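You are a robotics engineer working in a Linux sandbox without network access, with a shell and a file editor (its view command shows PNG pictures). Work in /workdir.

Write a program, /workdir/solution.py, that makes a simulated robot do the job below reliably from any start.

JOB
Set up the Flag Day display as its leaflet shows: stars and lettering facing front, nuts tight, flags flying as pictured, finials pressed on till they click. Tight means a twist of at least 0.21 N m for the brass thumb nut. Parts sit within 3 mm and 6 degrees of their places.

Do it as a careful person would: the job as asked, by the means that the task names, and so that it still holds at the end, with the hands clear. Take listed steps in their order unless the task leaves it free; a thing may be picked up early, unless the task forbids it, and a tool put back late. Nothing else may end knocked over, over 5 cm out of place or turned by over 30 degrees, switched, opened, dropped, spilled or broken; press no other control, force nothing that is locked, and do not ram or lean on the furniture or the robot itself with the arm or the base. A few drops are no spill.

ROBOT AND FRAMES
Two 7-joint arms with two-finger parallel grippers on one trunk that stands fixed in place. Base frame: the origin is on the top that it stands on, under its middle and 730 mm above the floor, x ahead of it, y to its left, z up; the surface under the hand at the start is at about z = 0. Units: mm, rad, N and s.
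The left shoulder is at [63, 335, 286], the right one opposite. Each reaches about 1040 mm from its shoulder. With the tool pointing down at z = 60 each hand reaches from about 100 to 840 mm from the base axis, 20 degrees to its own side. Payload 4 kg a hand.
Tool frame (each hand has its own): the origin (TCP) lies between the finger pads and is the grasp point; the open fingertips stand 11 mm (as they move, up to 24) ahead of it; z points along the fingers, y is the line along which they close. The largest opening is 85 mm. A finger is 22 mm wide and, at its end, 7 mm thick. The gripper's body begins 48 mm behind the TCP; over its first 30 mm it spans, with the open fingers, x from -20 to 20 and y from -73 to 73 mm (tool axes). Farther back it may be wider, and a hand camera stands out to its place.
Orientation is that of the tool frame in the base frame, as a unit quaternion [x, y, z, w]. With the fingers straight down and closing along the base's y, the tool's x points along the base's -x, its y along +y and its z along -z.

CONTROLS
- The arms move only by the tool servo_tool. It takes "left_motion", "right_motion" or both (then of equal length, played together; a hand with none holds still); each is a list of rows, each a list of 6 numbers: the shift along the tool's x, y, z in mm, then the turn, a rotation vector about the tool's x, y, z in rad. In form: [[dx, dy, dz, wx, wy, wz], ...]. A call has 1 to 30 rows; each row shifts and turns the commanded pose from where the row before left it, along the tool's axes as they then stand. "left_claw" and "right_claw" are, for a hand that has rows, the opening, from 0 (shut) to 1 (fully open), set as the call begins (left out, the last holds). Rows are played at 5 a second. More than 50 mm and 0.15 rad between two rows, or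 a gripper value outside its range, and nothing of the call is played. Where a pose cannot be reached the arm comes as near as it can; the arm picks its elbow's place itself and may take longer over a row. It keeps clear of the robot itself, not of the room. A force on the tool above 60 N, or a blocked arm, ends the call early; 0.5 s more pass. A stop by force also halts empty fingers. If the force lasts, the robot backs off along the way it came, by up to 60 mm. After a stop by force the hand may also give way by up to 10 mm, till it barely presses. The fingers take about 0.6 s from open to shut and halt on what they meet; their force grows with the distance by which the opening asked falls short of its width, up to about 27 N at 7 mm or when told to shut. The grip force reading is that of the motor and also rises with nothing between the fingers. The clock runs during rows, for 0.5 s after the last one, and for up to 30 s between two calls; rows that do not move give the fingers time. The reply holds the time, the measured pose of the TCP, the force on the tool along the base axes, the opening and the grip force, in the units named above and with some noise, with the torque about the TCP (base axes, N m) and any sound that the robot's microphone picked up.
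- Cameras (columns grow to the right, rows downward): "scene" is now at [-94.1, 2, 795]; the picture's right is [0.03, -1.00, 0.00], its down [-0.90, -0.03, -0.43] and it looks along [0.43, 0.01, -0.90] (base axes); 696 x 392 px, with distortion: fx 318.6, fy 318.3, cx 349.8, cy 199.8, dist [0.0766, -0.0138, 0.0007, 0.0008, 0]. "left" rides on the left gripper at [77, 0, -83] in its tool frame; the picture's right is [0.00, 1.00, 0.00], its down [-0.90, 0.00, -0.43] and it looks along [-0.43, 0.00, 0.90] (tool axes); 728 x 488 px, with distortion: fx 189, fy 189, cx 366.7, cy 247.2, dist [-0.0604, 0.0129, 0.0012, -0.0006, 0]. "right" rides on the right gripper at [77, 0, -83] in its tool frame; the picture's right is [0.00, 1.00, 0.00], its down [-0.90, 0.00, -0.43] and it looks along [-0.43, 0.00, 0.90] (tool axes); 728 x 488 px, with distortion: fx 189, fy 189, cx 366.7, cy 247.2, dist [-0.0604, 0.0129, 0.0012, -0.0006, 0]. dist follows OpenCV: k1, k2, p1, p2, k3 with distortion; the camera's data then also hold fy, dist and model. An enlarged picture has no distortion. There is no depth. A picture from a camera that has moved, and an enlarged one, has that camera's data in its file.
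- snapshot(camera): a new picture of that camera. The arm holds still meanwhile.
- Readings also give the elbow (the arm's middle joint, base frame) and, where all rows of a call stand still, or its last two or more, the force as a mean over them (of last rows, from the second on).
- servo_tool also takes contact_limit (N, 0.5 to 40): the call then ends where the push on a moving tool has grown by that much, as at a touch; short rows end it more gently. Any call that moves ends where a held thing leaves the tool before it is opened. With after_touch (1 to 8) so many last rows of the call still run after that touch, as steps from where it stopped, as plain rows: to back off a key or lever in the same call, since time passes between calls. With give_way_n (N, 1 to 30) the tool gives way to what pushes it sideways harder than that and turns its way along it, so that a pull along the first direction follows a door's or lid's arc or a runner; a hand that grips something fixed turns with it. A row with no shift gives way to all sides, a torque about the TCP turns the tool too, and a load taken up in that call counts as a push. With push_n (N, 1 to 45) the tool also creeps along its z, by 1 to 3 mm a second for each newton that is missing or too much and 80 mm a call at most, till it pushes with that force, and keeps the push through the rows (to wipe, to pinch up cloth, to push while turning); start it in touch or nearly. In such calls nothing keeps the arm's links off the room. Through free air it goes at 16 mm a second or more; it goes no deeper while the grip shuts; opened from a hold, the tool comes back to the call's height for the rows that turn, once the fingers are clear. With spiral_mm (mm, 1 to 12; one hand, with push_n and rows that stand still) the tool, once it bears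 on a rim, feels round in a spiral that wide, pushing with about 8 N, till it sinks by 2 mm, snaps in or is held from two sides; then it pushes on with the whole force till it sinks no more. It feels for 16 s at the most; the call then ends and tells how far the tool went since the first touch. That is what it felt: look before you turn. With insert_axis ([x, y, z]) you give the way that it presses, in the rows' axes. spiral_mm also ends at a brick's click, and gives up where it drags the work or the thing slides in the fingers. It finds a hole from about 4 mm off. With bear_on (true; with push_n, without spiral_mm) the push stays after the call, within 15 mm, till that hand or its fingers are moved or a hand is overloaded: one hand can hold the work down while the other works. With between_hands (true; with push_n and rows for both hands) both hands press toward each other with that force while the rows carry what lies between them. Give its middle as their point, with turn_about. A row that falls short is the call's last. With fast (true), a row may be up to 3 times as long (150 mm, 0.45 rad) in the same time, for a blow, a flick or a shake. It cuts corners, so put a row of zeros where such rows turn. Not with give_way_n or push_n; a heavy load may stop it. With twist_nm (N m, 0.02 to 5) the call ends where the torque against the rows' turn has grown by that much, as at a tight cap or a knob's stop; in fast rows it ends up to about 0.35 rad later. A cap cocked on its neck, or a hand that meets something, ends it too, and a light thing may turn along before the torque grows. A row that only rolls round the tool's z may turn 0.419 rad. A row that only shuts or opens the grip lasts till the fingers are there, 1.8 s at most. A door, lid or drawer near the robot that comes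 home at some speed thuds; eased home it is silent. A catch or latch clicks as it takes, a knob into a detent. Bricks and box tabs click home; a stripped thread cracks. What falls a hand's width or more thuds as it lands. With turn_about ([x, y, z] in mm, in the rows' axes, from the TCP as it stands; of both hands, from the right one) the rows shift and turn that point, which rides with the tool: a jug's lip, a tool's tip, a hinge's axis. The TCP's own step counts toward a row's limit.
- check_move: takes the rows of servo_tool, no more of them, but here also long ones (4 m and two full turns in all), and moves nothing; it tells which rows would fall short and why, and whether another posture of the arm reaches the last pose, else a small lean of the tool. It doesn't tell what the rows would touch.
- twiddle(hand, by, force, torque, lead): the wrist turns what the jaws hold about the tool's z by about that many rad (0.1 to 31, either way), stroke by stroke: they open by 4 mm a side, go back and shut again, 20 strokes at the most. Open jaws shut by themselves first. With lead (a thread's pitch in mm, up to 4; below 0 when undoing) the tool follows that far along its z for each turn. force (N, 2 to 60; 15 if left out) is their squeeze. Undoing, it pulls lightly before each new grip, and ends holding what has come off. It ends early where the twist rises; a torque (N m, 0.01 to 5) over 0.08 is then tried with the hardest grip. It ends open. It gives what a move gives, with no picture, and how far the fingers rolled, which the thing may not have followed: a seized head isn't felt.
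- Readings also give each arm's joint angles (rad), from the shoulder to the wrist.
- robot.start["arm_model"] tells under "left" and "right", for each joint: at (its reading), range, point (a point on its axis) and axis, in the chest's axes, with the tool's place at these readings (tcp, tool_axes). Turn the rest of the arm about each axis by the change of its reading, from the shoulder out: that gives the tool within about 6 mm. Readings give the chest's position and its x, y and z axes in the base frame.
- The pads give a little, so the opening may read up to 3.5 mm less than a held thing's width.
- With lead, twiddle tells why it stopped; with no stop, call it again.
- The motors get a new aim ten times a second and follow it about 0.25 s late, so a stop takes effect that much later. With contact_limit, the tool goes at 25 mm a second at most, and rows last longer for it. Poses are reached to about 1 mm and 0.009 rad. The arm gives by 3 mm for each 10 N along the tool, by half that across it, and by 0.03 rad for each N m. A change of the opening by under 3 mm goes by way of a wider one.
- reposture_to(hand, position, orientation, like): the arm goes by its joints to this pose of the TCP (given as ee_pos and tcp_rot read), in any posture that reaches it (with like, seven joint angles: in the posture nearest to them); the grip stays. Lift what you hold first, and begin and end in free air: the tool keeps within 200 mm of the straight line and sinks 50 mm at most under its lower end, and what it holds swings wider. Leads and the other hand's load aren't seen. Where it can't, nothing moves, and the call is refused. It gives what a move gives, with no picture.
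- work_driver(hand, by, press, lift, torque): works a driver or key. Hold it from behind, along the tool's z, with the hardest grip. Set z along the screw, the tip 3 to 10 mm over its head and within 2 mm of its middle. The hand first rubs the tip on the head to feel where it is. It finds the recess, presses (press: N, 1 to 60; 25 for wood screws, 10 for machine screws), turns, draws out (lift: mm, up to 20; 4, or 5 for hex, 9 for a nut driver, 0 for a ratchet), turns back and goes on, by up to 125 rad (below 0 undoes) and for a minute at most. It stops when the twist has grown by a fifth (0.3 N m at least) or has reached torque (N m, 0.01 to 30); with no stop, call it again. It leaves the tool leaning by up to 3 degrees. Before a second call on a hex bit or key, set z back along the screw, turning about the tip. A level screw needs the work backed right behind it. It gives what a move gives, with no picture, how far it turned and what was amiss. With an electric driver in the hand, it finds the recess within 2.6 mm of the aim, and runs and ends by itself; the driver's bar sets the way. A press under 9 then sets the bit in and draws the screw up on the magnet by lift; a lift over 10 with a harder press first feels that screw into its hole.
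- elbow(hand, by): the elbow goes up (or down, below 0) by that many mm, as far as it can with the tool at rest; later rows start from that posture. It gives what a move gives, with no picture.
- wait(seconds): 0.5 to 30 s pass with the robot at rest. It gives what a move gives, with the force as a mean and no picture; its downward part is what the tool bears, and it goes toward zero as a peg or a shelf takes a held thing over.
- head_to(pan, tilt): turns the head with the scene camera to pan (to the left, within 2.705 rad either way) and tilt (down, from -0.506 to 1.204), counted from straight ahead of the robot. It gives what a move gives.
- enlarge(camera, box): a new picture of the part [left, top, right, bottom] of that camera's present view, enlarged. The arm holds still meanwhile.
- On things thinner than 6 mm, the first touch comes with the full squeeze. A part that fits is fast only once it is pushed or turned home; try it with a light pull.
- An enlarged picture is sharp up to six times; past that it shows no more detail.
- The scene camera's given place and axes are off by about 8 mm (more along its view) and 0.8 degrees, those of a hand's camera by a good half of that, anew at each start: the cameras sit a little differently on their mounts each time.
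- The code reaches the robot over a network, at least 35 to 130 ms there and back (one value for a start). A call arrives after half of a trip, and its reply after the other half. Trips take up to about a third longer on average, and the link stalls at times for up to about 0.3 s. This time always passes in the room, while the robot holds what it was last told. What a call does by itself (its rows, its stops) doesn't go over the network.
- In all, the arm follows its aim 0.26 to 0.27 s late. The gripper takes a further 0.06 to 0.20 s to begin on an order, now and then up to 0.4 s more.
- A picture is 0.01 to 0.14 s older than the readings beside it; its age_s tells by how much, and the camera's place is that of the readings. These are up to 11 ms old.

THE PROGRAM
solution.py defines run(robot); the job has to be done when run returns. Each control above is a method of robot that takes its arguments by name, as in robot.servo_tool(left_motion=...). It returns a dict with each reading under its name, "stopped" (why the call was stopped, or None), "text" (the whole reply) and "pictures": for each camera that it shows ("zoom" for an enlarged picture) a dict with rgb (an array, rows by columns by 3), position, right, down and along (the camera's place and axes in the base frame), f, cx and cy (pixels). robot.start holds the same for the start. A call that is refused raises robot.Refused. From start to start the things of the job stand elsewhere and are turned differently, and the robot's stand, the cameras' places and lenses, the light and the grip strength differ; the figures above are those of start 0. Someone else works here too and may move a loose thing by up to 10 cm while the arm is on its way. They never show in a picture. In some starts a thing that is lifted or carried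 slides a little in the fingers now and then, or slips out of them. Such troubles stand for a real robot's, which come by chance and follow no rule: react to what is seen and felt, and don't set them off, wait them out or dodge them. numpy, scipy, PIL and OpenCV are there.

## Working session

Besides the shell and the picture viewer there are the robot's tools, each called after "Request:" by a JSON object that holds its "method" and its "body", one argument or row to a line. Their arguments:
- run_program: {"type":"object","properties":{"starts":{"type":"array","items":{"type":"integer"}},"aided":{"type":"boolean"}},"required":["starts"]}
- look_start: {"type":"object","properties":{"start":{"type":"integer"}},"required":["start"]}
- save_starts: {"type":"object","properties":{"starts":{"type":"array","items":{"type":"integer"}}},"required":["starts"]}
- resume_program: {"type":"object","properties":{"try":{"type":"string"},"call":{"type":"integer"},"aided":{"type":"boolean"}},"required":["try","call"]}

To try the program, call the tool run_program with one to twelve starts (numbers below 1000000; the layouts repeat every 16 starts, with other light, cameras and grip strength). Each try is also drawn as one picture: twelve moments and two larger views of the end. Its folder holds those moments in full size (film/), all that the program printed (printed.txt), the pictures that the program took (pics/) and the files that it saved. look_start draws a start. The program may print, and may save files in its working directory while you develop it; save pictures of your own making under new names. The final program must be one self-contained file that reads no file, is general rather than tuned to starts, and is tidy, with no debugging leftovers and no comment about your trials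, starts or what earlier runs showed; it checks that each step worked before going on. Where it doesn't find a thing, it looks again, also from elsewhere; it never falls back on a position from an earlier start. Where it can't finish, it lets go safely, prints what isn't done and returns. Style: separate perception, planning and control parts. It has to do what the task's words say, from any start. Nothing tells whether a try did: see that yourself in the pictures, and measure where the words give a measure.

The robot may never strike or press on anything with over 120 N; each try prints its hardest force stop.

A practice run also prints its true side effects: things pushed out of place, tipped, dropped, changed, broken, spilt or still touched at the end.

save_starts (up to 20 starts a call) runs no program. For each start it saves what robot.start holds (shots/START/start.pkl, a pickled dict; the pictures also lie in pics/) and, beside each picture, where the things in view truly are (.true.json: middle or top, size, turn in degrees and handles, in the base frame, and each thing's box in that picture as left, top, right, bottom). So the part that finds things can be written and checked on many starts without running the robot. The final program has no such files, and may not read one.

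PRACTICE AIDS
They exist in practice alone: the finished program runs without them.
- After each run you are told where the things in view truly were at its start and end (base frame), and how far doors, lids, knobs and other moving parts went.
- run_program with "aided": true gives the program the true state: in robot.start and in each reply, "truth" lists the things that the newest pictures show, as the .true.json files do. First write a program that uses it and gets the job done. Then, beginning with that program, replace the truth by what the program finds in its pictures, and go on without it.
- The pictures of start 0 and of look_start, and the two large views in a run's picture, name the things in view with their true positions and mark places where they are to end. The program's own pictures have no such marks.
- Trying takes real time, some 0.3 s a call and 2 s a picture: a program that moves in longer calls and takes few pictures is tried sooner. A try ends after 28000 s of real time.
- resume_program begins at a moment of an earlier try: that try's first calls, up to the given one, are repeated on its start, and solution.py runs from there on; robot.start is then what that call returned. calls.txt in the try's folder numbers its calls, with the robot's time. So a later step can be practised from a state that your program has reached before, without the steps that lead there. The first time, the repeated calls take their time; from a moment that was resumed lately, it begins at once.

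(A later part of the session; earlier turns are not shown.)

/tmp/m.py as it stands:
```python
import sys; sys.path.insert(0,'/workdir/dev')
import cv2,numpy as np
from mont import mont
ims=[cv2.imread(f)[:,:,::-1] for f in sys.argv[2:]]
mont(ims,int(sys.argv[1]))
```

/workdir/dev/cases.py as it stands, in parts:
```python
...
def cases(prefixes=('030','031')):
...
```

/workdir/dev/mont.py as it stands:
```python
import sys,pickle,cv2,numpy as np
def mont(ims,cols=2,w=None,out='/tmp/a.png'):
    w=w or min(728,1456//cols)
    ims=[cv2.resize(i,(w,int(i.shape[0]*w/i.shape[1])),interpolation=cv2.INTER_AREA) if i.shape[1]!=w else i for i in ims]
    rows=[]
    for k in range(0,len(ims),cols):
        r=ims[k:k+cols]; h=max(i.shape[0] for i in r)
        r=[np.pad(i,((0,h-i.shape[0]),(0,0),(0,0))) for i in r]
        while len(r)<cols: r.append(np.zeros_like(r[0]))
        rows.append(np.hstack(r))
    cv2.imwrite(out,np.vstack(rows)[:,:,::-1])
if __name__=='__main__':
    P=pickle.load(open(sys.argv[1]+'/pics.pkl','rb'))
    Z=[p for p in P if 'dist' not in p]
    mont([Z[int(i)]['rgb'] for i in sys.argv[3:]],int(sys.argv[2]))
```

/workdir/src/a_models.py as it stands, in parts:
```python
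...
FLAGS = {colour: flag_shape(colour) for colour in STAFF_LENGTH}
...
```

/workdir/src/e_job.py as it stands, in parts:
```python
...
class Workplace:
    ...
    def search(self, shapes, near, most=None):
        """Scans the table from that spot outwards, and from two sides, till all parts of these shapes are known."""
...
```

View /tmp/a.png

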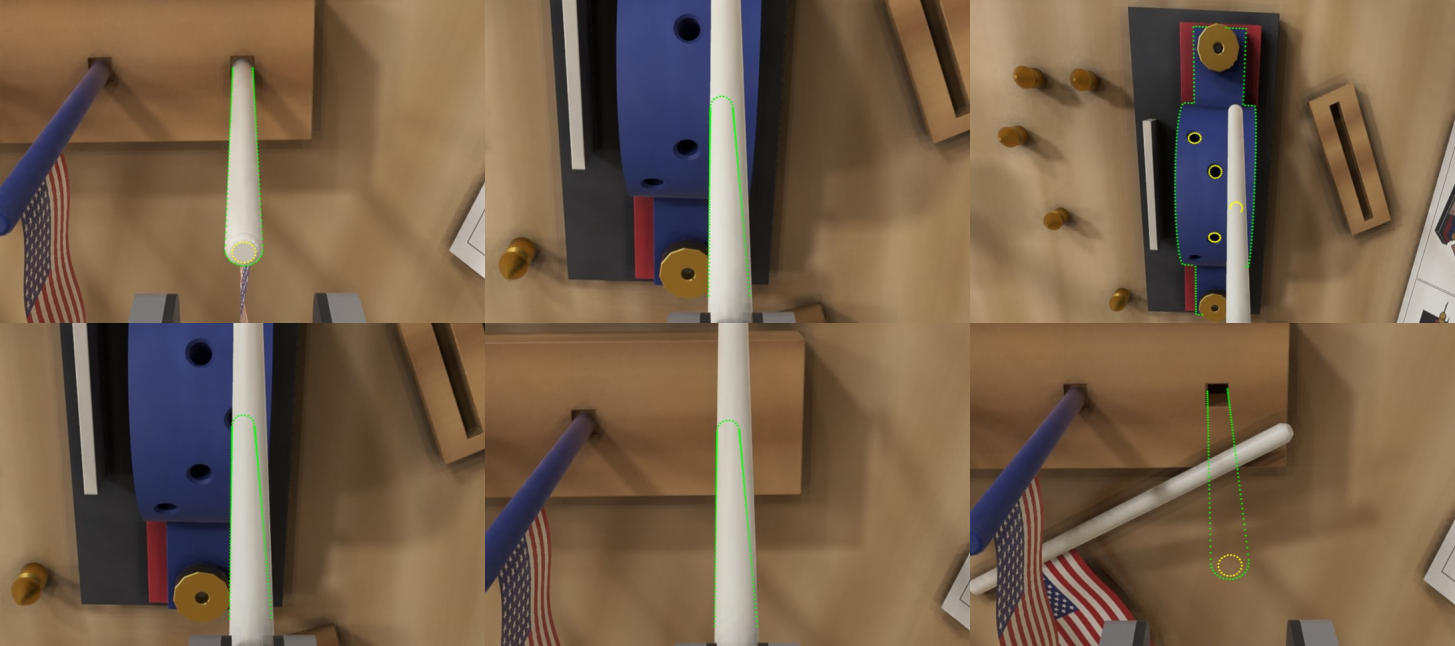

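```bash
cd /workdir/dev; cat > t45.py <<'EOF'
from cases import *
cs=[c for c in cases(('030','031','032','034','035')) if c.kind=='in hand' and c.step.shape in FLAGS.values()]
rows=[]
for c in cs:
    m=re.search(r'sup ([\d.]+)/([\d.]+)',c.line); rows.append((float(m[1]),float(m[2]),c.name[:18],c.k))
rows.sort(); print(len(rows))
for r in rows[:26]: print(r)
print(np.histogram([r[1] for r in rows],bins=np.arange(0,1.11,0.1))[0])
EOF
python3 t45.py;  cd ../runs; show(){ sed -n "/^$2 /,/^$3 /p" 035_start$1/log.txt | grep -v "enlar\|checkp" | sed 's/ mr \[[^]]*\]//; s/ sd \[[^]]*\]//' | cut -c1-170; }; show 102 338 394 | grep -v "repos" | head -60
```

```text
113
(0.0, 0.0, '35/102:331 right r', 0)
(0.26, 0.19, '31/35:307 right re', 4)
(0.31, 0.19, '31/35:293 right re', 0)
(0.31, 0.31, '31/35:302 right re', 3)
(0.37, 0.31, '31/35:296 right re', 1)
(0.37, 0.31, '31/35:299 right re', 2)
(0.65, 0.31, '30/5:318 left blue', 0)
(0.66, 0.0, '35/104:317 white f', 2)
(0.66, 0.2, '35/104:293 white f', 0)
(0.66, 0.2, '35/104:337 white f', 4)
(0.72, 0.0, '35/104:302 white f', 1)
(0.72, 0.2, '35/104:326 white f', 3)
(0.73, 0.7, '30/5:297 right blu', 0)
(0.74, 0.44, '31/11:318 right re', 0)
(0.74, 0.5, '30/5:339 right red', 0)
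(0.78, 0.33, '30/1:268 right red', 0)
(0.81, 0.6, '30/1:273 right red', 1)
(0.83, 0.67, '30/1:248 left blue', 0)
(0.83, 0.67, '32/10:226 right bl', 0)
(0.84, 0.68, '32/12:256 left blu', 0)
(0.84, 0.7, '30/1:227 right blu', 0)
(0.84, 0.71, '32/10:246 left blu', 0)
(0.85, 0.5, '30/4:268 left red ', 0)
(0.85, 0.68, '34/7:282 left blue', 0)
(0.85, 0.71, '35/106:363 left re', 0)
(0.85, 0.72, '34/14:293 left blu', 0)
[ 3  2  3  6  1  4  9 11 20 29 25]
338 servo  6r[30.02 -0.13 -46.09] l t776 p[240.8 -142.5 220.6] F[0.1 0.6 -0.4] w13.5 g0 
339 servo {claw: 1.0} 2r0 l t777 p[240.7 -142.6 220.7] F[0.1 0.2 0.8] w85.2 g0 
* flag fit[sup 0.99/0.99 n 162 v [-0.79  0.38  0.  ]] <-0.77 0.30 0.00 | -0.30 -0.11 -0.50> 1.00 @o043
* plan left red flag left 1.43 <-18.11 10.46 160.77 | 180.00 44.00 150.00>
342 servo {claw: 0.26} 2r0 l t785 p[95.5 -55.3 208.3] F[0.9 0.0 -0.5] w21.8 g0 
* pick left red flag <136.55 -230.53 10.06 | 0.00 2.00 -77.50> fit[sup 0.94/0.92 n 125 v [-0.12 -0.05  0.  ]] @o044
345 servo {lim: 6.0} 12r[35.05 1.93 42.33] l t794 p[145.1 -220.2 171.2] F[0.2 0.4 0.8] w21.8 g0 
346 servo {claw: 0.0} 3r0 l t795 p[145.1 -220.3 173.7] F[-1.0 0.8 3.3] w0.0 g20 
* SETBACK the fingers missed the part for the left red flag
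347 servo {claw: 0.15} 2r0 l t797 p[145.0 -220.2 171.5] F[0.0 -0.6 0.7] w12.9 g0 
348 servo {lim: 10.0} 9r[-27.51 -0.01 -29.04] l t799 p[144.7 -221.8 210.3] F[-0.1 -0.3 -0.2] w12.9 g0 
349 servo {claw: 1.0} 2r0 l t801 p[145.1 -221.9 210.4] F[0.3 0.1 0.6] w84.7 g0 
350 servo  3r[-39.36 -0.85 -43.97] l t802 p[146.0 -221.3 268.4] F[-0.1 0.3 0.2] w84.7 g0 
* rack <356.00 -185.45 0.00 | 0.00 0.00 -77.50> [4]
* edge -427.58 -335.58
* plan left red flag left 1.43 <-18.11 10.46 160.77 | 180.00 44.00 150.00>
355 servo {claw: 0.26} 2r0 l t814 p[126.1 -187.4 317.1] F[0.1 0.5 -0.3] w21.8 g0 
357 servo  5r[67.22 1.74 73.99] l t818 p[144.3 -217.9 226.7] F[-0.1 -0.3 0.4] w21.8 g0 
* pick left red flag <136.55 -230.53 10.06 | 0.00 2.00 -77.50> fit[sup 0.92/0.88 n 109 v [-0.33 -0.29  0.  ]] @o045
359 servo {lim: 6.0} 13r[33.34 -2.26 43.77] l t822 p[140.3 -220.9 171.9] F[0.3 0.5 0.0] w21.8 g0 
360 servo {claw: 0.0} 3r0 l t824 p[140.5 -220.7 174.0] F[0.4 1.4 4.0] w0.0 g20 
* SETBACK the fingers missed the part for the left red flag
361 servo {claw: 0.15} 2r0 l t825 p[140.4 -220.9 171.8] F[-0.6 -0.1 -0.1] w12.8 g0 
362 servo {lim: 10.0} 9r[-27.3 1.01 -29.22] l t828 p[141.1 -222.4 211.7] F[-0.3 -0.4 -0.5] w12.8 g0 
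363 servo {claw: 1.0} 2r0 l t829 p[141.2 -222.4 211.5] F[-0.3 0.2 0.6] w85.1 g0 
364 servo  4r[-39.39 0.52 -45.27] l t831 p[141.6 -221.0 272.3] F[0.4 0.0 0.4] w85.1 g0 
* rack <356.00 -185.45 0.00 | 0.00 0.00 -77.50> [4]
* edge -423.58 -335.58
* plan left red flag left 1.43 <-18.11 10.46 160.77 | 180.00 44.00 150.00>
369 servo {claw: 0.26} 2r0 l t842 p[126.4 -187.3 316.6] F[-0.4 -0.1 -0.3] w22.1 g0 
371 servo  5r[67.22 1.74 73.99] l t847 p[145.2 -217.6 227.3] F[0.1 0.2 -0.2] w22.1 g0 
* pick left red flag <136.55 -230.53 10.06 | 0.00 2.00 -77.50> fit[sup 0.94/0.91 n 124 v [-0.16 -0.34  0.  ]] @o046
373 servo {lim: 6.0} 13r[33.77 -0.16 43.44] l t851 p[143.5 -221.4 171.8] F[0.1 0.1 -1.4] w22.1 g0 
374 servo {claw: 0.0} 3r0 l t853 p[143.1 -221.6 173.9] F[-1.0 0.5 3.5] w0.0 g24 
* SETBACK the fingers missed the part for the left red flag
375 servo {claw: 0.15} 2r0 l t854 p[143.1 -221.4 172.0] F[0.0 -0.1 0.0] w12.8 g0 
376 servo {lim: 10.0} 9r[-27.36 0.62 -29.17] l t856 p[143.1 -223.4 211.9] F[-0.2 0.8 0.3] w12.8 g0 
377 servo {claw: 1.0} 2r0 l t858 p[143.2 -222.9 211.2] F[-0.3 -1.0 -0.3] w85.4 g0 
378 servo  3r[-39.57 0.19 -44.78] l t860 p[143.3 -222.7 270.9] F[-0.5 -0.4 0.1] w85.4 g0 
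* rack <356.00 -185.45 0.00 | 0.00 0.00 -77.50> [4]
* edge -423.58 -335.58
* plan left red flag left 1.43 <-18.11 10.46 160.77 | 180.00 44.00 150.00>
383 servo {claw: 0.26} 2r0 l t871 p[126.4 -186.8 316.7] F[-0.5 1.1 0.3] w21.6 g0 
385 servo  5r[67.22 1.74 73.99] l t876 p[143.4 -218.1 227.3] F[-0.5 -0.2 -0.1] w21.6 g0 
* pick left red flag <136.55 -230.53 10.06 | 0.00 2.00 -77.50> fit[sup 0.97/0.95 n 115 v [-0.07 -0.49  0.  ]] @o047
387 servo {lim: 6.0} 13r[33.23 -1.99 43.89] l t879 p[140.1 -221.8 171.1] F[0.8 -0.4 0.0] w21.6 g0 
388 servo {claw: 0.0} 3r0 l t881 p[140.1 -221.8 170.9] F[-0.2 0.3 -0.8] w7.9 g30 
389 servo  5r[-27.79 0.0 -28.77] l t883 p[140.2 -222.9 211.4] F[-0.2 0.0 -0.5] w7.9 g30 
390 servo  4r[20.88 -16.04 -54.25] l t885 p[139.2 -169.4 237.8] F[0.3 0.4 -0.1] w7.9 g30 
391 servo  30r[-106.03 -244.17 -120.94] l t892 p[195.5 176.2 230.9] F[0.0 -0.6 -0.5] w7.9 g30 
392 servo  1r0 l t892 p[195.5 176.2 230.9] F[-0.1 0.2 0.5] w7.9 g30 
393 servo  3r[-7.45 -19.06 21.95] l t894 p[222.2 177.7 217.4] F[-0.3 -0.1 -0.7] w7.9 g30 
```

```bash
cd /workdir/runs; grep "calibrated\|pick finial\|seen finial" 035_start110/log.txt | sed 's/ mr \[[^]]*\]//; s/ sd \[[^]]*\]//' | cut -c1-150 | head -24; grep -h calibrated 035_*/log.txt | cut -c1-150; python3 /tmp/m.py 3 $(grep "pick finial" 035_start110/log.txt | head -3 | sed 's/.*@\(o[0-9]*\)/035_start110\/\1.jpg/')
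```

```text
* calibrated <288.89 -71.96 0.00 | 0.00 0.00 -90.50> fit[sup 1.00/0.98 n 1068 v [-0.01  0.    0.  ]]
* seen finial <188.07 3.68 0.00 | 0.00 0.00 0.00> fit[sup 0.97/0.75 n 29 v [0.18 0.06 0.  ]]
* seen finial <170.45 -56.66 0.00 | 0.00 0.00 0.00> fit[sup 1.00/1.00 n 30 v [ 0.7  -0.37  0.  ]]
* seen finial <193.93 -131.57 0.00 | 0.00 0.00 0.00> fit[sup 0.96/0.89 n 23 v [-1.53 -0.98  0.  ]]
* seen finial <108.27 -24.18 0.00 | 0.00 0.00 0.00> fit[sup 0.91/0.40 n 29 v [0. 0. 0.]]
* seen finial <187.41 3.52 0.00 | 0.00 0.00 0.00> fit[sup 0.93/0.75 n 28 v [0.03 0.6  0.  ]]
* seen finial <169.80 -56.88 0.00 | 0.00 0.00 0.00> fit[sup 1.00/1.00 n 40 v [ 0.25 -0.01  0.  ]]
* seen finial <187.26 4.34 0.00 | 0.00 0.00 0.00> fit[sup 0.97/0.91 n 29 v [ 0.32 -0.1   0.  ]]
* seen finial <193.53 -131.47 0.00 | 0.00 0.00 0.00> fit[sup 0.97/0.90 n 28 v [-0.33  0.02  0.  ]]
* seen finial <169.91 -56.46 0.00 | 0.00 0.00 0.00> fit[sup 0.90/0.80 n 27 v [0.02 0.2  0.  ]]
* seen finial <187.51 3.73 0.00 | 0.00 0.00 0.00> fit[sup 0.87/0.78 n 33 v [-0.41 -0.21  0.  ]]
* seen finial <108.76 -23.80 0.00 | 0.00 0.00 0.00> fit[sup 0.97/0.90 n 28 v [ 0.2 -0.2  0. ]]
* seen finial <108.47 -23.18 -0.00 | 0.00 0.00 0.00> fit[sup 1.00/1.00 n 30 v [ 0.03 -0.11  0.  ]]
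* seen finial <169.64 -55.93 0.00 | 0.00 0.00 0.00> fit[sup 0.86/0.78 n 24 v [-0.17 -0.09  0.  ]]
* seen finial <187.63 3.35 0.00 | 0.00 0.00 0.00> fit[sup 0.79/0.50 n 22 v [ 0.16 -0.11  0.  ]]
* seen finial <108.81 -24.47 0.00 | 0.00 0.00 0.00> fit[sup 0.93/0.50 n 26 v [ 0.17 -0.32  0.  ]]
* seen finial <169.74 -56.69 0.00 | 0.00 0.00 0.00> fit[sup 0.97/0.90 n 38 v [0.06 0.26 0.  ]]
* seen finial <191.18 -242.44 0.00 | 0.00 0.00 0.00> fit[sup 0.97/0.90 n 28 v [-0.56 -0.86  0.  ]]
* calibrated <289.09 -72.20 0.00 | 0.00 0.00 -90.42> fit[sup 0.99/0.98 n 907 v [-0.   -0.02  0.  ]]
* pick finial of the left red flag <108.47 -23.18 -0.00 | 0.00 0.00 0.00> fit[sup 0.00/0.00 n 0 v [0. 0. 0.]] @o046
* seen finial <193.65 -132.42 0.00 | 0.00 0.00 0.00> fit[sup 0.97/0.90 n 28 v [-0.06  0.35  0.  ]]
* seen finial <169.95 -57.77 0.00 | 0.00 0.00 0.00> fit[sup 0.97/0.83 n 37 v [0.05 0.15 0.  ]]
* seen finial <187.97 2.68 0.00 | 0.00 0.00 0.00> fit[sup 0.84/0.67 n 27 v [-0.2  -0.53  0.  ]]
* seen finial <108.40 -25.13 0.00 | 0.00 0.00 0.00> fit[sup 0.97/0.88 n 39 v [-0.55  0.37  0.  ]]
* calibrated <353.79 -58.06 -0.00 | 0.00 0.00 -99.51> fit[sup 1.00/0.99 n 982 v [0.01 0.01 0.  ] mr [ 0.   0.  -0.1] sd [0.04 0.04 0.  ]]
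* calibrated <353.31 -58.29 -0.00 | 0.00 0.00 -99.66> fit[sup 0.98/0.95 n 875 v [-0.03 -0.02  0.  ] mr [0.  0.  0.2] sd [0.05 0.04 0.  ]]
* calibrated <243.54 20.55 0.00 | 0.00 0.00 -86.88> fit[sup 0.99/0.97 n 970 v [-0.01 -0.01  0.  ] mr [0.  0.  0.1] sd [0.05 0.04 0.  ]]
* calibrated <243.78 20.51 0.00 | 0.00 0.00 -87.06> fit[sup 0.99/0.96 n 1017 v [-0.01 -0.01  0.  ] mr [0.  0.  0.1] sd [0.04 0.04 0.  ]]
* calibrated <343.38 -368.97 0.00 | 0.00 0.00 -99.72> fit[sup 0.99/0.98 n 1003 v [0.01 0.01 0.  ] mr [ 0.  0. -0.] sd [0.04 0.04 0.  ]]
* calibrated <337.33 -43.71 0.00 | 0.00 0.00 -91.99> fit[sup 0.99/0.97 n 1063 v [-0.03  0.01  0.  ] mr [0. 0. 0.] sd [0.05 0.04 0.  ]]
* calibrated <364.57 -31.47 0.00 | 0.00 0.00 -91.12> fit[sup 1.00/0.99 n 1021 v [0.   0.02 0.  ] mr [ 0.   0.  -0.2] sd [0.04 0.04 0.  ]]
* calibrated <364.00 -31.37 0.00 | 0.00 0.00 -91.28> fit[sup 0.98/0.96 n 860 v [0.01 0.   0.  ] mr [ 0.  0. -0.] sd [0.05 0.06 0.  ]]
* calibrated <356.57 -25.95 0.00 | 0.00 0.00 -89.12> fit[sup 0.99/0.98 n 1062 v [0.02 0.03 0.  ] mr [0.  0.  0.1] sd [0.04 0.03 0.  ]]
* calibrated <316.98 -55.36 0.00 | 0.00 0.00 91.21> fit[sup 0.97/0.91 n 1019 v [ 0. -0.  0.] mr [0. 0. 0.] sd [0.04 0.04 0.  ]]
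* calibrated <317.04 -55.30 0.00 | 0.00 0.00 91.15> fit[sup 1.00/0.99 n 845 v [ 0.01 -0.    0.  ] mr [ 0.  0. -0.] sd [0.05 0.05 0.  ]]
* calibrated <365.49 -32.55 -0.00 | 0.00 0.00 -85.85> fit[sup 0.99/0.97 n 975 v [-0.01  0.01  0.  ] mr [ 0.  0. -0.] sd [0.05 0.04 0.  ]]
* calibrated <344.13 -233.75 -0.00 | 0.00 0.00 -100.29> fit[sup 0.99/0.99 n 944 v [-0.    0.01  0.  ] mr [ 0.   0.  -0.1] sd [0.04 0.04 0.  ]]
* calibrated <343.66 -234.38 -0.00 | 0.00 0.00 -100.79> fit[sup 0.75/0.58 n 572 v [ 0.34 -0.16  0.  ] mr [ 0.   0.  -6.1] sd [0.06 0.05 0.  ]]
* calibrated <288.89 -71.96 0.00 | 0.00 0.00 -90.50> fit[sup 1.00/0.98 n 1068 v [-0.01  0.    0.  ] mr [ 0.  0. -0.] sd [0.04 0.03 0.  ]]
* calibrated <289.09 -72.20 0.00 | 0.00 0.00 -90.42> fit[sup 0.99/0.98 n 907 v [-0.   -0.02  0.  ] mr [0.  0.  0.1] sd [0.05 0.05 0.  ]]
* calibrated <298.39 -32.55 0.00 | 0.00 0.00 -88.21> fit[sup 0.99/0.99 n 1111 v [ 7.72 -7.58  0.  ] mr [ 0.   0.  -0.1] sd [0.04 0.03 0.  ]]
* calibrated <298.52 -32.55 0.00 | 0.00 0.00 -88.36> fit[sup 0.95/0.87 n 944 v [-0. -0.  0.] mr [ 0.  0. -0.] sd [0.04 0.04 0.  ]]
* calibrated <347.46 -68.49 0.00 | 0.00 0.00 -102.41> fit[sup 0.99/0.97 n 1023 v [0.01 0.04 0.  ] mr [ 0.   0.  -0.2] sd [0.04 0.04 0.  ]]
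* calibrated <347.68 -68.96 0.00 | 0.00 0.00 -102.55> fit[sup 0.94/0.87 n 754 v [-0.01  0.01  0.  ] mr [ 0.  0. -0.] sd [0.07 0.06 0.  ]]
```

View /tmp/a.png

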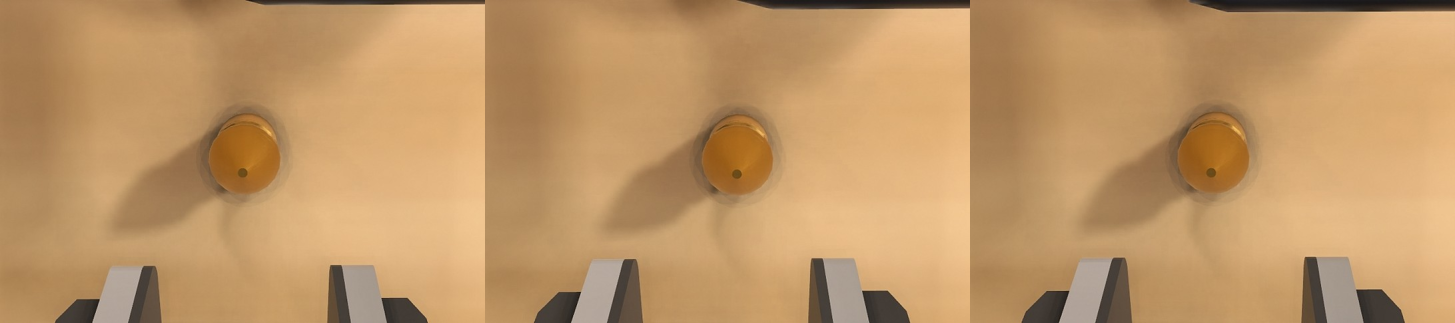

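```bash
cd /workdir/runs; show(){ sed -n "/^$2 /,/^$3 /p" 035_start$1/log.txt | grep -v "enlar\|checkp\|repos" | sed 's/ mr \[[^]]*\]//; s/ sd \[[^]]*\]//' | cut -c1-150; }; show 107 62 79; echo; show 103 72 86; echo; show 108 34 75
```

```text
62 servo  3r[-6.37 0.05 29.34] r t145 p[304.8 -51.1 114.9] F[0.6 0.3 -1.9] w54.1 g38 
* in hand <-0.46 0.03 0.12 | -0.25 0.01 -0.05> fit[sup 0.98/0.95 n 151 v [-0.45  0.16  0.12]] @o006
* base [0.27, -0.03, 0.0] fit[sup 0.99/0.98 n 84 v [ 0.28 -0.03  0.  ]] @o007
65 servo {lim: 4.0} 5r[-4.27 -0.26 16.59] r t147 p[305.0 -49.9 98.3] F[0.3 -0.3 -2.4] w54.1 g38 
66 servo {lim: 3.0} 18r[-2.39 -0.05 11.25] r t151 p[305.4 -50.1 87.5] F[-0.7 -2.2 -0.7] w54.1 g38 
* enter [0.0, 0.0] <0.17 -0.38 16.33 | -0.10 0.18 0.06>
67 servo {lim: 6.0} 7r[-2.72 -0.24 12.4] r t153 p[305.4 -50.2 82.2] F[0.1 -0.3 -2.2] w54.1 g37  row 5 (right) TOUCH
68 servo {lim: 4.0} 22r[-3.38 -0.19 15.68] r t154 p[305.5 -50.2 82.3] F[0.1 0.1 -2.5] w54.1 g37  row 2 (right) TOUCH
* home <0.04 -0.23 11.13 | -0.02 0.10 0.05>
69 servo {lim: 8.0} 5r[-1.72 -0.15 7.86] r t155 p[305.5 -50.2 82.2] F[0.2 -0.2 -1.9] w54.1 g37  row 3 (right) TOUCH
70 servo {lim: 6.0} 22r[-3.38 -0.19 15.68] r t156 p[305.5 -50.2 82.2] F[-0.5 -0.8 -2.1] w54.1 g38  row 4 (right) TOUCH
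* home <0.04 -0.23 11.03 | -0.02 0.10 0.05>
71 servo {lim: 12.0} 5r[-1.72 -0.15 7.86] r t158 p[305.6 -50.2 82.2] F[-0.2 -0.2 -2.3] w54.1 g38  row 4 (right) TOUCH
72 servo {lim: 10.0} 22r[-3.38 -0.19 15.68] r t160 p[305.5 -50.2 82.2] F[0.0 0.3 -1.7] w54.1 g37  row 6 (right) TOUCH
* home <0.04 -0.23 11.03 | -0.02 0.10 0.05>
73 servo {lim: 16.0} 5r[-1.72 -0.15 7.86] r t161 p[305.3 -50.3 82.1] F[0.7 -0.4 -1.9] w54.1 g38  row 5 (right) TOUCH
74 servo {lim: 14.0} 21r[-3.34 -0.19 15.49] r t164 p[305.2 -50.3 82.1] F[0.5 -0.5 -2.3] w54.1 g37  row 8 (right) TOUCH
* home <0.00 0.01 10.92 | -0.10 0.02 0.06>
75 servo {lim: 16.0} 5r[-1.68 -0.15 7.66] r t165 p[305.5 -50.3 82.1] F[-0.1 -0.1 -2.0] w54.1 g38  row 5 (right) TOUCH
76 servo {lim: 14.0} 21r[-3.34 -0.19 15.49] r t169 p[305.4 -49.8 76.9] F[0.2 -0.7 -2.1] w54.1 g38  row 14 (right) TOUCH
* home <0.20 -0.25 5.76 | -0.19 0.43 -0.01>
77 servo {claw: 0.7} 2r0 r t170 p[305.4 -49.8 76.9] F[0.4 0.2 0.7] w59.3 g0 
78 servo  6r[11.43 0.24 -53.8] r t172 p[306.3 -50.3 132.4] F[-1.0 0.2 -1.0] w59.3 g0 

* base [-0.14, -0.32, 0.0] fit[sup 0.96/0.89 n 143 v [-0.12 -0.32  0.  ]] @o008
73 servo {lim: 4.0} 5r[3.31 0.47 16.64] r t158 p[355.6 -374.7 100.1] F[0.6 0.4 -2.0] w54.0 g26 
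74 servo {lim: 3.0} 20r[2.44 0.03 11.24] r t163 p[354.0 -376.1 87.2] F[0.4 -0.1 -1.5] w54.0 g26 
* enter [0.0, 0.0] <0.77 0.14 15.66 | 0.01 -0.01 -0.01>
75 servo {lim: 6.0} 7r[3.07 -0.04 12.33] r t164 p[354.1 -376.1 82.1] F[0.4 0.3 -1.5] w54.0 g26  row 5 (right) TOUCH
76 servo {lim: 4.0} 21r[3.54 -0.0 15.22] r t165 p[354.0 -376.1 82.4] F[-0.3 1.2 -1.8] w54.0 g26  row 3 (right) TOUCH
* home <0.39 0.07 10.86 | 0.01 -0.01 -0.01>
77 servo {lim: 8.0} 5r[1.84 -0.02 7.4] r t166 p[354.2 -375.9 82.4] F[0.2 0.3 -2.1] w54.0 g26  row 3 (right) TOUCH
78 servo {lim: 6.0} 21r[3.54 -0.0 15.22] r t168 p[354.2 -376.1 82.3] F[-0.2 0.7 -2.0] w54.0 g26  row 4 (right) TOUCH
* home <0.35 0.26 10.76 | 0.02 0.00 0.07>
79 servo {lim: 12.0} 5r[1.84 -0.02 7.4] r t169 p[354.1 -376.1 82.2] F[-0.5 -0.3 -1.4] w54.0 g25  row 4 (right) TOUCH
80 servo {lim: 10.0} 21r[3.54 -0.0 15.22] r t171 p[354.2 -376.0 82.1] F[0.1 -1.3 -2.0] w54.0 g26  row 5 (right) TOUCH
* home <0.25 0.25 10.56 | 0.02 0.00 0.07>
81 servo {lim: 16.0} 5r[1.82 -0.02 7.32] r t172 p[354.0 -376.1 82.3] F[0.0 0.0 -1.5] w54.0 g26  row 5 (right) TOUCH
82 servo {lim: 14.0} 21r[3.52 -0.0 15.14] r t176 p[354.1 -376.1 77.3] F[0.0 -0.6 -0.3] w54.0 g26  row 14 (right) TOUCH
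* home <0.31 0.22 5.77 | 0.09 0.08 -0.01>
83 servo {lim: 14.0} 15r[2.43 -0.0 10.45] r t178 p[354.2 -376.0 77.2] F[-0.9 0.2 1.1] w54.0 g26  row 7 (right) TOUCH
* home <0.18 0.30 5.67 | 0.09 0.09 0.06>
84 servo {claw: 0.69} 2r0 r t179 p[353.2 -376.0 77.0] F[0.1 0.2 0.3] w59.7 g0 
85 servo  6r[-11.65 -0.13 -53.75] r t181 p[354.0 -378.0 134.1] F[0.0 1.1 0.3] w59.7 g0 

* seen plinth <327.49 166.36 0.00 | 0.00 0.00 9.04> fit[sup 1.00/1.00 n 109 v [-0.14  1.27  0.  ]]
* seen arch <291.82 258.63 -0.00 | 0.00 0.00 -0.32> fit[sup 0.93/0.83 n 111 v [-0.64 -0.55  0.  ]]
* seen nut <482.63 69.96 -0.00 | 0.00 0.00 15.80> fit[sup 0.90/0.75 n 18 v [-0.22 -0.56  0.  ]]
* seen plaque <470.88 -42.23 5.00 | 0.00 0.00 97.81> fit[sup 0.97/1.00 n 34 v [-0.13  1.    0.  ]]
* seen plinth <327.16 166.05 0.00 | 0.00 0.00 9.05> fit[sup 0.99/0.94 n 131 v [-1.14 -0.76  0.  ]]
* seen nut <482.39 71.40 -0.00 | 0.00 0.00 17.24> fit[sup 0.76/0.20 n 19 v [0.77 0.5  0.  ]]
* seen nut <486.20 -146.91 -0.00 | 0.00 0.00 17.39> fit[sup 1.00/1.00 n 20 v [-0.39 -0.13  0.  ]]
* seen plaque <479.96 -503.59 5.00 | 0.00 0.00 -0.13> fit[sup 0.71/0.00 n 20 v [0.03 1.64 0.  ]]
* seen plaque <470.76 -44.25 5.00 | 0.00 0.00 97.91> fit[sup 1.00/1.00 n 52 v [ 0.27 -0.03  0.  ]]
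* seen plaque <393.83 -298.66 5.00 | 0.00 0.00 82.79> fit[sup 0.76/0.61 n 29 v [ 3.27 10.8   0.  ]]
* seen plaque <384.48 -360.09 5.00 | 0.00 0.00 88.18> fit[sup 0.71/0.69 n 20 v [ 4.13 -5.1   0.  ]]
* seen arch <291.85 258.06 -0.00 | 0.00 0.00 -0.33> fit[sup 1.00/1.00 n 152 v [-1.46 -0.22  0.  ]]
* foot <365.49 -32.55 -0.00 | 0.00 0.00 -85.85> 0.00
* leaflet <540.00 -16.00 0.00 | 0.00 0.00 -90.00> 0.00
* leaflet <570.00 752.00 0.00 | 0.00 0.00 -90.00> 0.00
* nut <485.90 -146.46 -0.00 | 0.00 0.00 -6.15> 22
* finial <243.57 39.78 0.00 | 0.00 0.00 0.00> 25
* white flag <406.00 -215.06 10.06 | 0.00 2.00 -90.00> 0.00
* blue flag <350.00 -215.06 10.06 | 0.00 2.00 -90.00> 0.00
* blue flag <294.00 -215.06 10.06 | 0.00 2.00 -90.00> 0.00
* red flag <238.00 -215.06 10.06 | 0.00 2.00 -90.00> 0.00
* red flag <182.00 -215.06 10.06 | 0.00 2.00 -90.00> 0.00
* nut <482.51 70.94 -0.00 | 0.00 0.00 -5.77> 22
* finial <250.25 87.20 0.00 | 0.00 0.00 0.00> 38
* finial <145.11 -46.72 0.00 | 0.00 0.00 0.00> 28
* plinth <326.57 166.15 0.00 | 0.00 0.00 9.08> 153
* finial <196.01 -2.03 0.00 | 0.00 0.00 0.00> 39
* plaque <471.15 -44.70 5.00 | 0.00 0.00 -82.24> 53
* arch <291.85 258.06 -0.00 | 0.00 0.00 -0.33> 152
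* plan plinth right 0.52 <-24.97 0.00 22.88 | 180.00 15.00 180.00>
39 servo {claw: 0.82} 2r0 r t94 p[189.7 211.7 213.7] F[0.0 0.2 0.2] w69.8 g0 
41 servo  3r[7.77 -0.02 28.98] r t99 p[365.7 171.5 75.1] F[-0.7 0.0 -0.7] w69.9 g0 
* pick plinth <326.57 166.15 0.00 | 0.00 0.00 -170.92> fit[sup 0.98/0.90 n 215 v [ 0.22 -0.26  0.  ]] @o001
43 servo {lim: 6.0} 12r[0.17 0.27 54.95] r t102 p[350.4 168.9 23.4] F[0.7 0.3 0.6] w69.9 g0 
44 servo {claw: 0.0} 3r0 r t104 p[350.7 169.0 23.7] F[-0.3 -0.7 1.3] w58.0 g22 
45 servo  3r[-3.62 0.0 -13.52] r t105 p[352.2 168.7 36.4] F[-0.6 0.2 -0.6] w58.0 g23 
46 servo  3r[-14.87 1.23 -57.64] r t107 p[352.6 166.3 96.2] F[-0.4 -0.1 -1.0] w58.0 g23 
48 servo  3r[15.51 0.01 57.96] r t113 p[376.0 -7.2 96.6] F[-0.8 -0.2 -0.9] w58.0 g23 
* in hand <-0.26 -0.14 0.02 | -0.00 -0.05 0.08> fit[sup 0.99/0.98 n 182 v [-0.28 -0.17 -0.  ]] @o002
* base [-0.14, -0.28, 0.0] fit[sup 0.99/0.75 n 129 v [-0.15 -0.28  0.  ]] @o003
51 servo {lim: 4.0} 5r[4.25 -0.09 16.46] r t115 p[376.0 -7.1 80.6] F[0.4 0.6 0.1] w58.0 g23 
52 servo {lim: 3.0} 18r[2.97 -0.0 11.11] r t119 p[376.2 -7.0 69.5] F[0.2 0.1 -1.0] w58.0 g23 
* enter [0.0, 0.0] <-0.72 0.70 28.03 | 0.02 -0.09 0.15>
53 servo {lim: 6.0} 11r[6.72 0.35 23.77] r t121 p[375.4 -7.0 64.2] F[1.0 -0.6 0.7] w58.0 g23  row 5 (right) TOUCH
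54 servo {lim: 4.0} 29r[7.44 0.28 26.75] r t122 p[375.3 -7.0 64.2] F[-0.4 -0.8 0.2] w58.0 g22  row 3 (right) TOUCH
* home <-0.42 -0.55 22.73 | 0.02 -0.09 0.15>
55 servo {lim: 8.0} 9r[5.35 0.28 18.92] r t123 p[375.1 -7.0 64.2] F[1.3 -0.5 -1.1] w58.0 g23  row 3 (right) TOUCH
56 servo {lim: 6.0} 29r[7.41 0.28 26.65] r t125 p[375.0 -7.0 64.2] F[-0.4 -0.5 0.8] w58.0 g23  row 5 (right) TOUCH
* home <-0.45 -0.85 22.73 | 0.02 -0.09 0.15>
57 servo {lim: 12.0} 9r[5.35 0.28 18.92] r t126 p[375.0 -7.0 64.2] F[-0.3 -0.2 -0.2] w58.0 g23  row 4 (right) TOUCH
58 servo {lim: 10.0} 29r[7.41 0.28 26.65] r t128 p[375.0 -7.0 64.1] F[0.3 -0.6 -1.0] w58.0 g23  row 6 (right) TOUCH
* home <-0.45 -0.85 22.63 | 0.02 -0.09 0.15>
59 servo {lim: 16.0} 9r[5.32 0.28 18.83] r t130 p[375.5 -6.8 63.4] F[-0.4 -0.2 0.1] w58.0 g23  row 5 (right) TOUCH
60 servo {lim: 14.0} 29r[7.19 0.27 25.85] r t136 p[375.9 -6.9 40.6] F[-1.4 -5.9 7.5] w58.0 g23 
* home <-0.42 -0.02 -0.80 | -0.15 -0.25 0.13>
61 servo {lim: 14.0} 2r[0.21 -0.0 0.77] r t137 p[375.9 -6.9 40.6] F[-3.0 -6.1 10.0] w58.0 g23 
* home <-0.39 -0.06 -0.77 | -0.23 -0.33 0.12>
* setback while seating: the plinth does not come home
62 servo {lim: 10.0} 13r[-14.7 0.0 -55.04] r t140 p[374.5 -5.0 92.7] F[0.4 0.9 -0.8] w58.0 g23 
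63 servo  2r[-1.43 0.26 -4.83] r t141 p[374.6 -5.3 96.3] F[0.3 -1.3 -0.7] w58.0 g23 
* in hand <-0.07 0.35 -0.20 | 0.08 0.60 -0.05> fit[sup 0.99/0.98 n 184 v [0.07 0.35 0.03]] @o004
* base [0.02, 0.21, 0.0] fit[sup 0.99/0.67 n 129 v [0.02 0.21 0.  ]] @o005
66 servo {lim: 4.0} 5r[4.62 -0.1 16.42] r t143 p[376.4 -5.5 80.2] F[-0.4 0.1 -1.2] w58.0 g23 
67 servo {lim: 3.0} 17r[3.08 0.02 11.08] r t146 p[376.4 -6.1 75.9] F[-0.4 -1.3 -0.5] w58.0 g23  row 11 (right) TOUCH
* enter [0.0, 0.0] <-1.31 0.42 34.41 | 0.01 0.11 0.06>
68 servo {lim: 3.0} 14r[1.17 -0.2 6.66] r t150 p[376.4 -6.6 69.7] F[-0.5 -2.8 0.1] w58.0 g23 
* enter [0.65, -0.21] <-0.74 0.41 28.28 | -0.01 -0.07 0.14>
69 servo {lim: 6.0} 11r[7.29 0.35 23.61] r t151 p[376.1 -6.5 62.9] F[0.3 -1.0 -0.2] w58.0 g23  row 5 (right) TOUCH
70 servo {lim: 4.0} 29r[7.61 0.27 25.41] r t152 p[376.1 -6.5 62.9] F[-0.8 -2.0 0.9] w58.0 g23  row 3 (right) TOUCH
* home <-0.78 -0.02 21.51 | -0.09 -0.14 0.13>
71 servo {lim: 8.0} 9r[5.44 0.26 17.62] r t154 p[376.0 -6.5 62.9] F[-0.5 -0.3 0.6] w58.0 g22  row 4 (right) TOUCH
72 servo {lim: 6.0} 29r[7.59 0.27 25.32] r t155 p[375.9 -6.5 62.9] F[0.9 -0.8 0.2] w58.0 g23  row 5 (right) TOUCH
* home <-0.83 -0.18 21.48 | -0.01 -0.07 0.14>
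73 servo {lim: 12.0} 9r[5.44 0.26 17.62] r t157 p[375.7 -6.5 62.9] F[0.0 -1.2 1.2] w58.0 g22  row 4 (right) TOUCH
74 servo {lim: 10.0} 29r[7.59 0.27 25.32] r t159 p[375.8 -6.5 62.9] F[0.4 -0.4 0.1] w58.0 g23  row 6 (right) TOUCH
* home <-0.84 -0.28 21.48 | -0.01 -0.07 0.14>
75 servo {lim: 16.0} 9r[5.44 0.26 17.62] r t160 p[375.9 -6.5 62.5] F[0.6 -0.5 -0.5] w58.0 g23  row 5 (right) TOUCH
```

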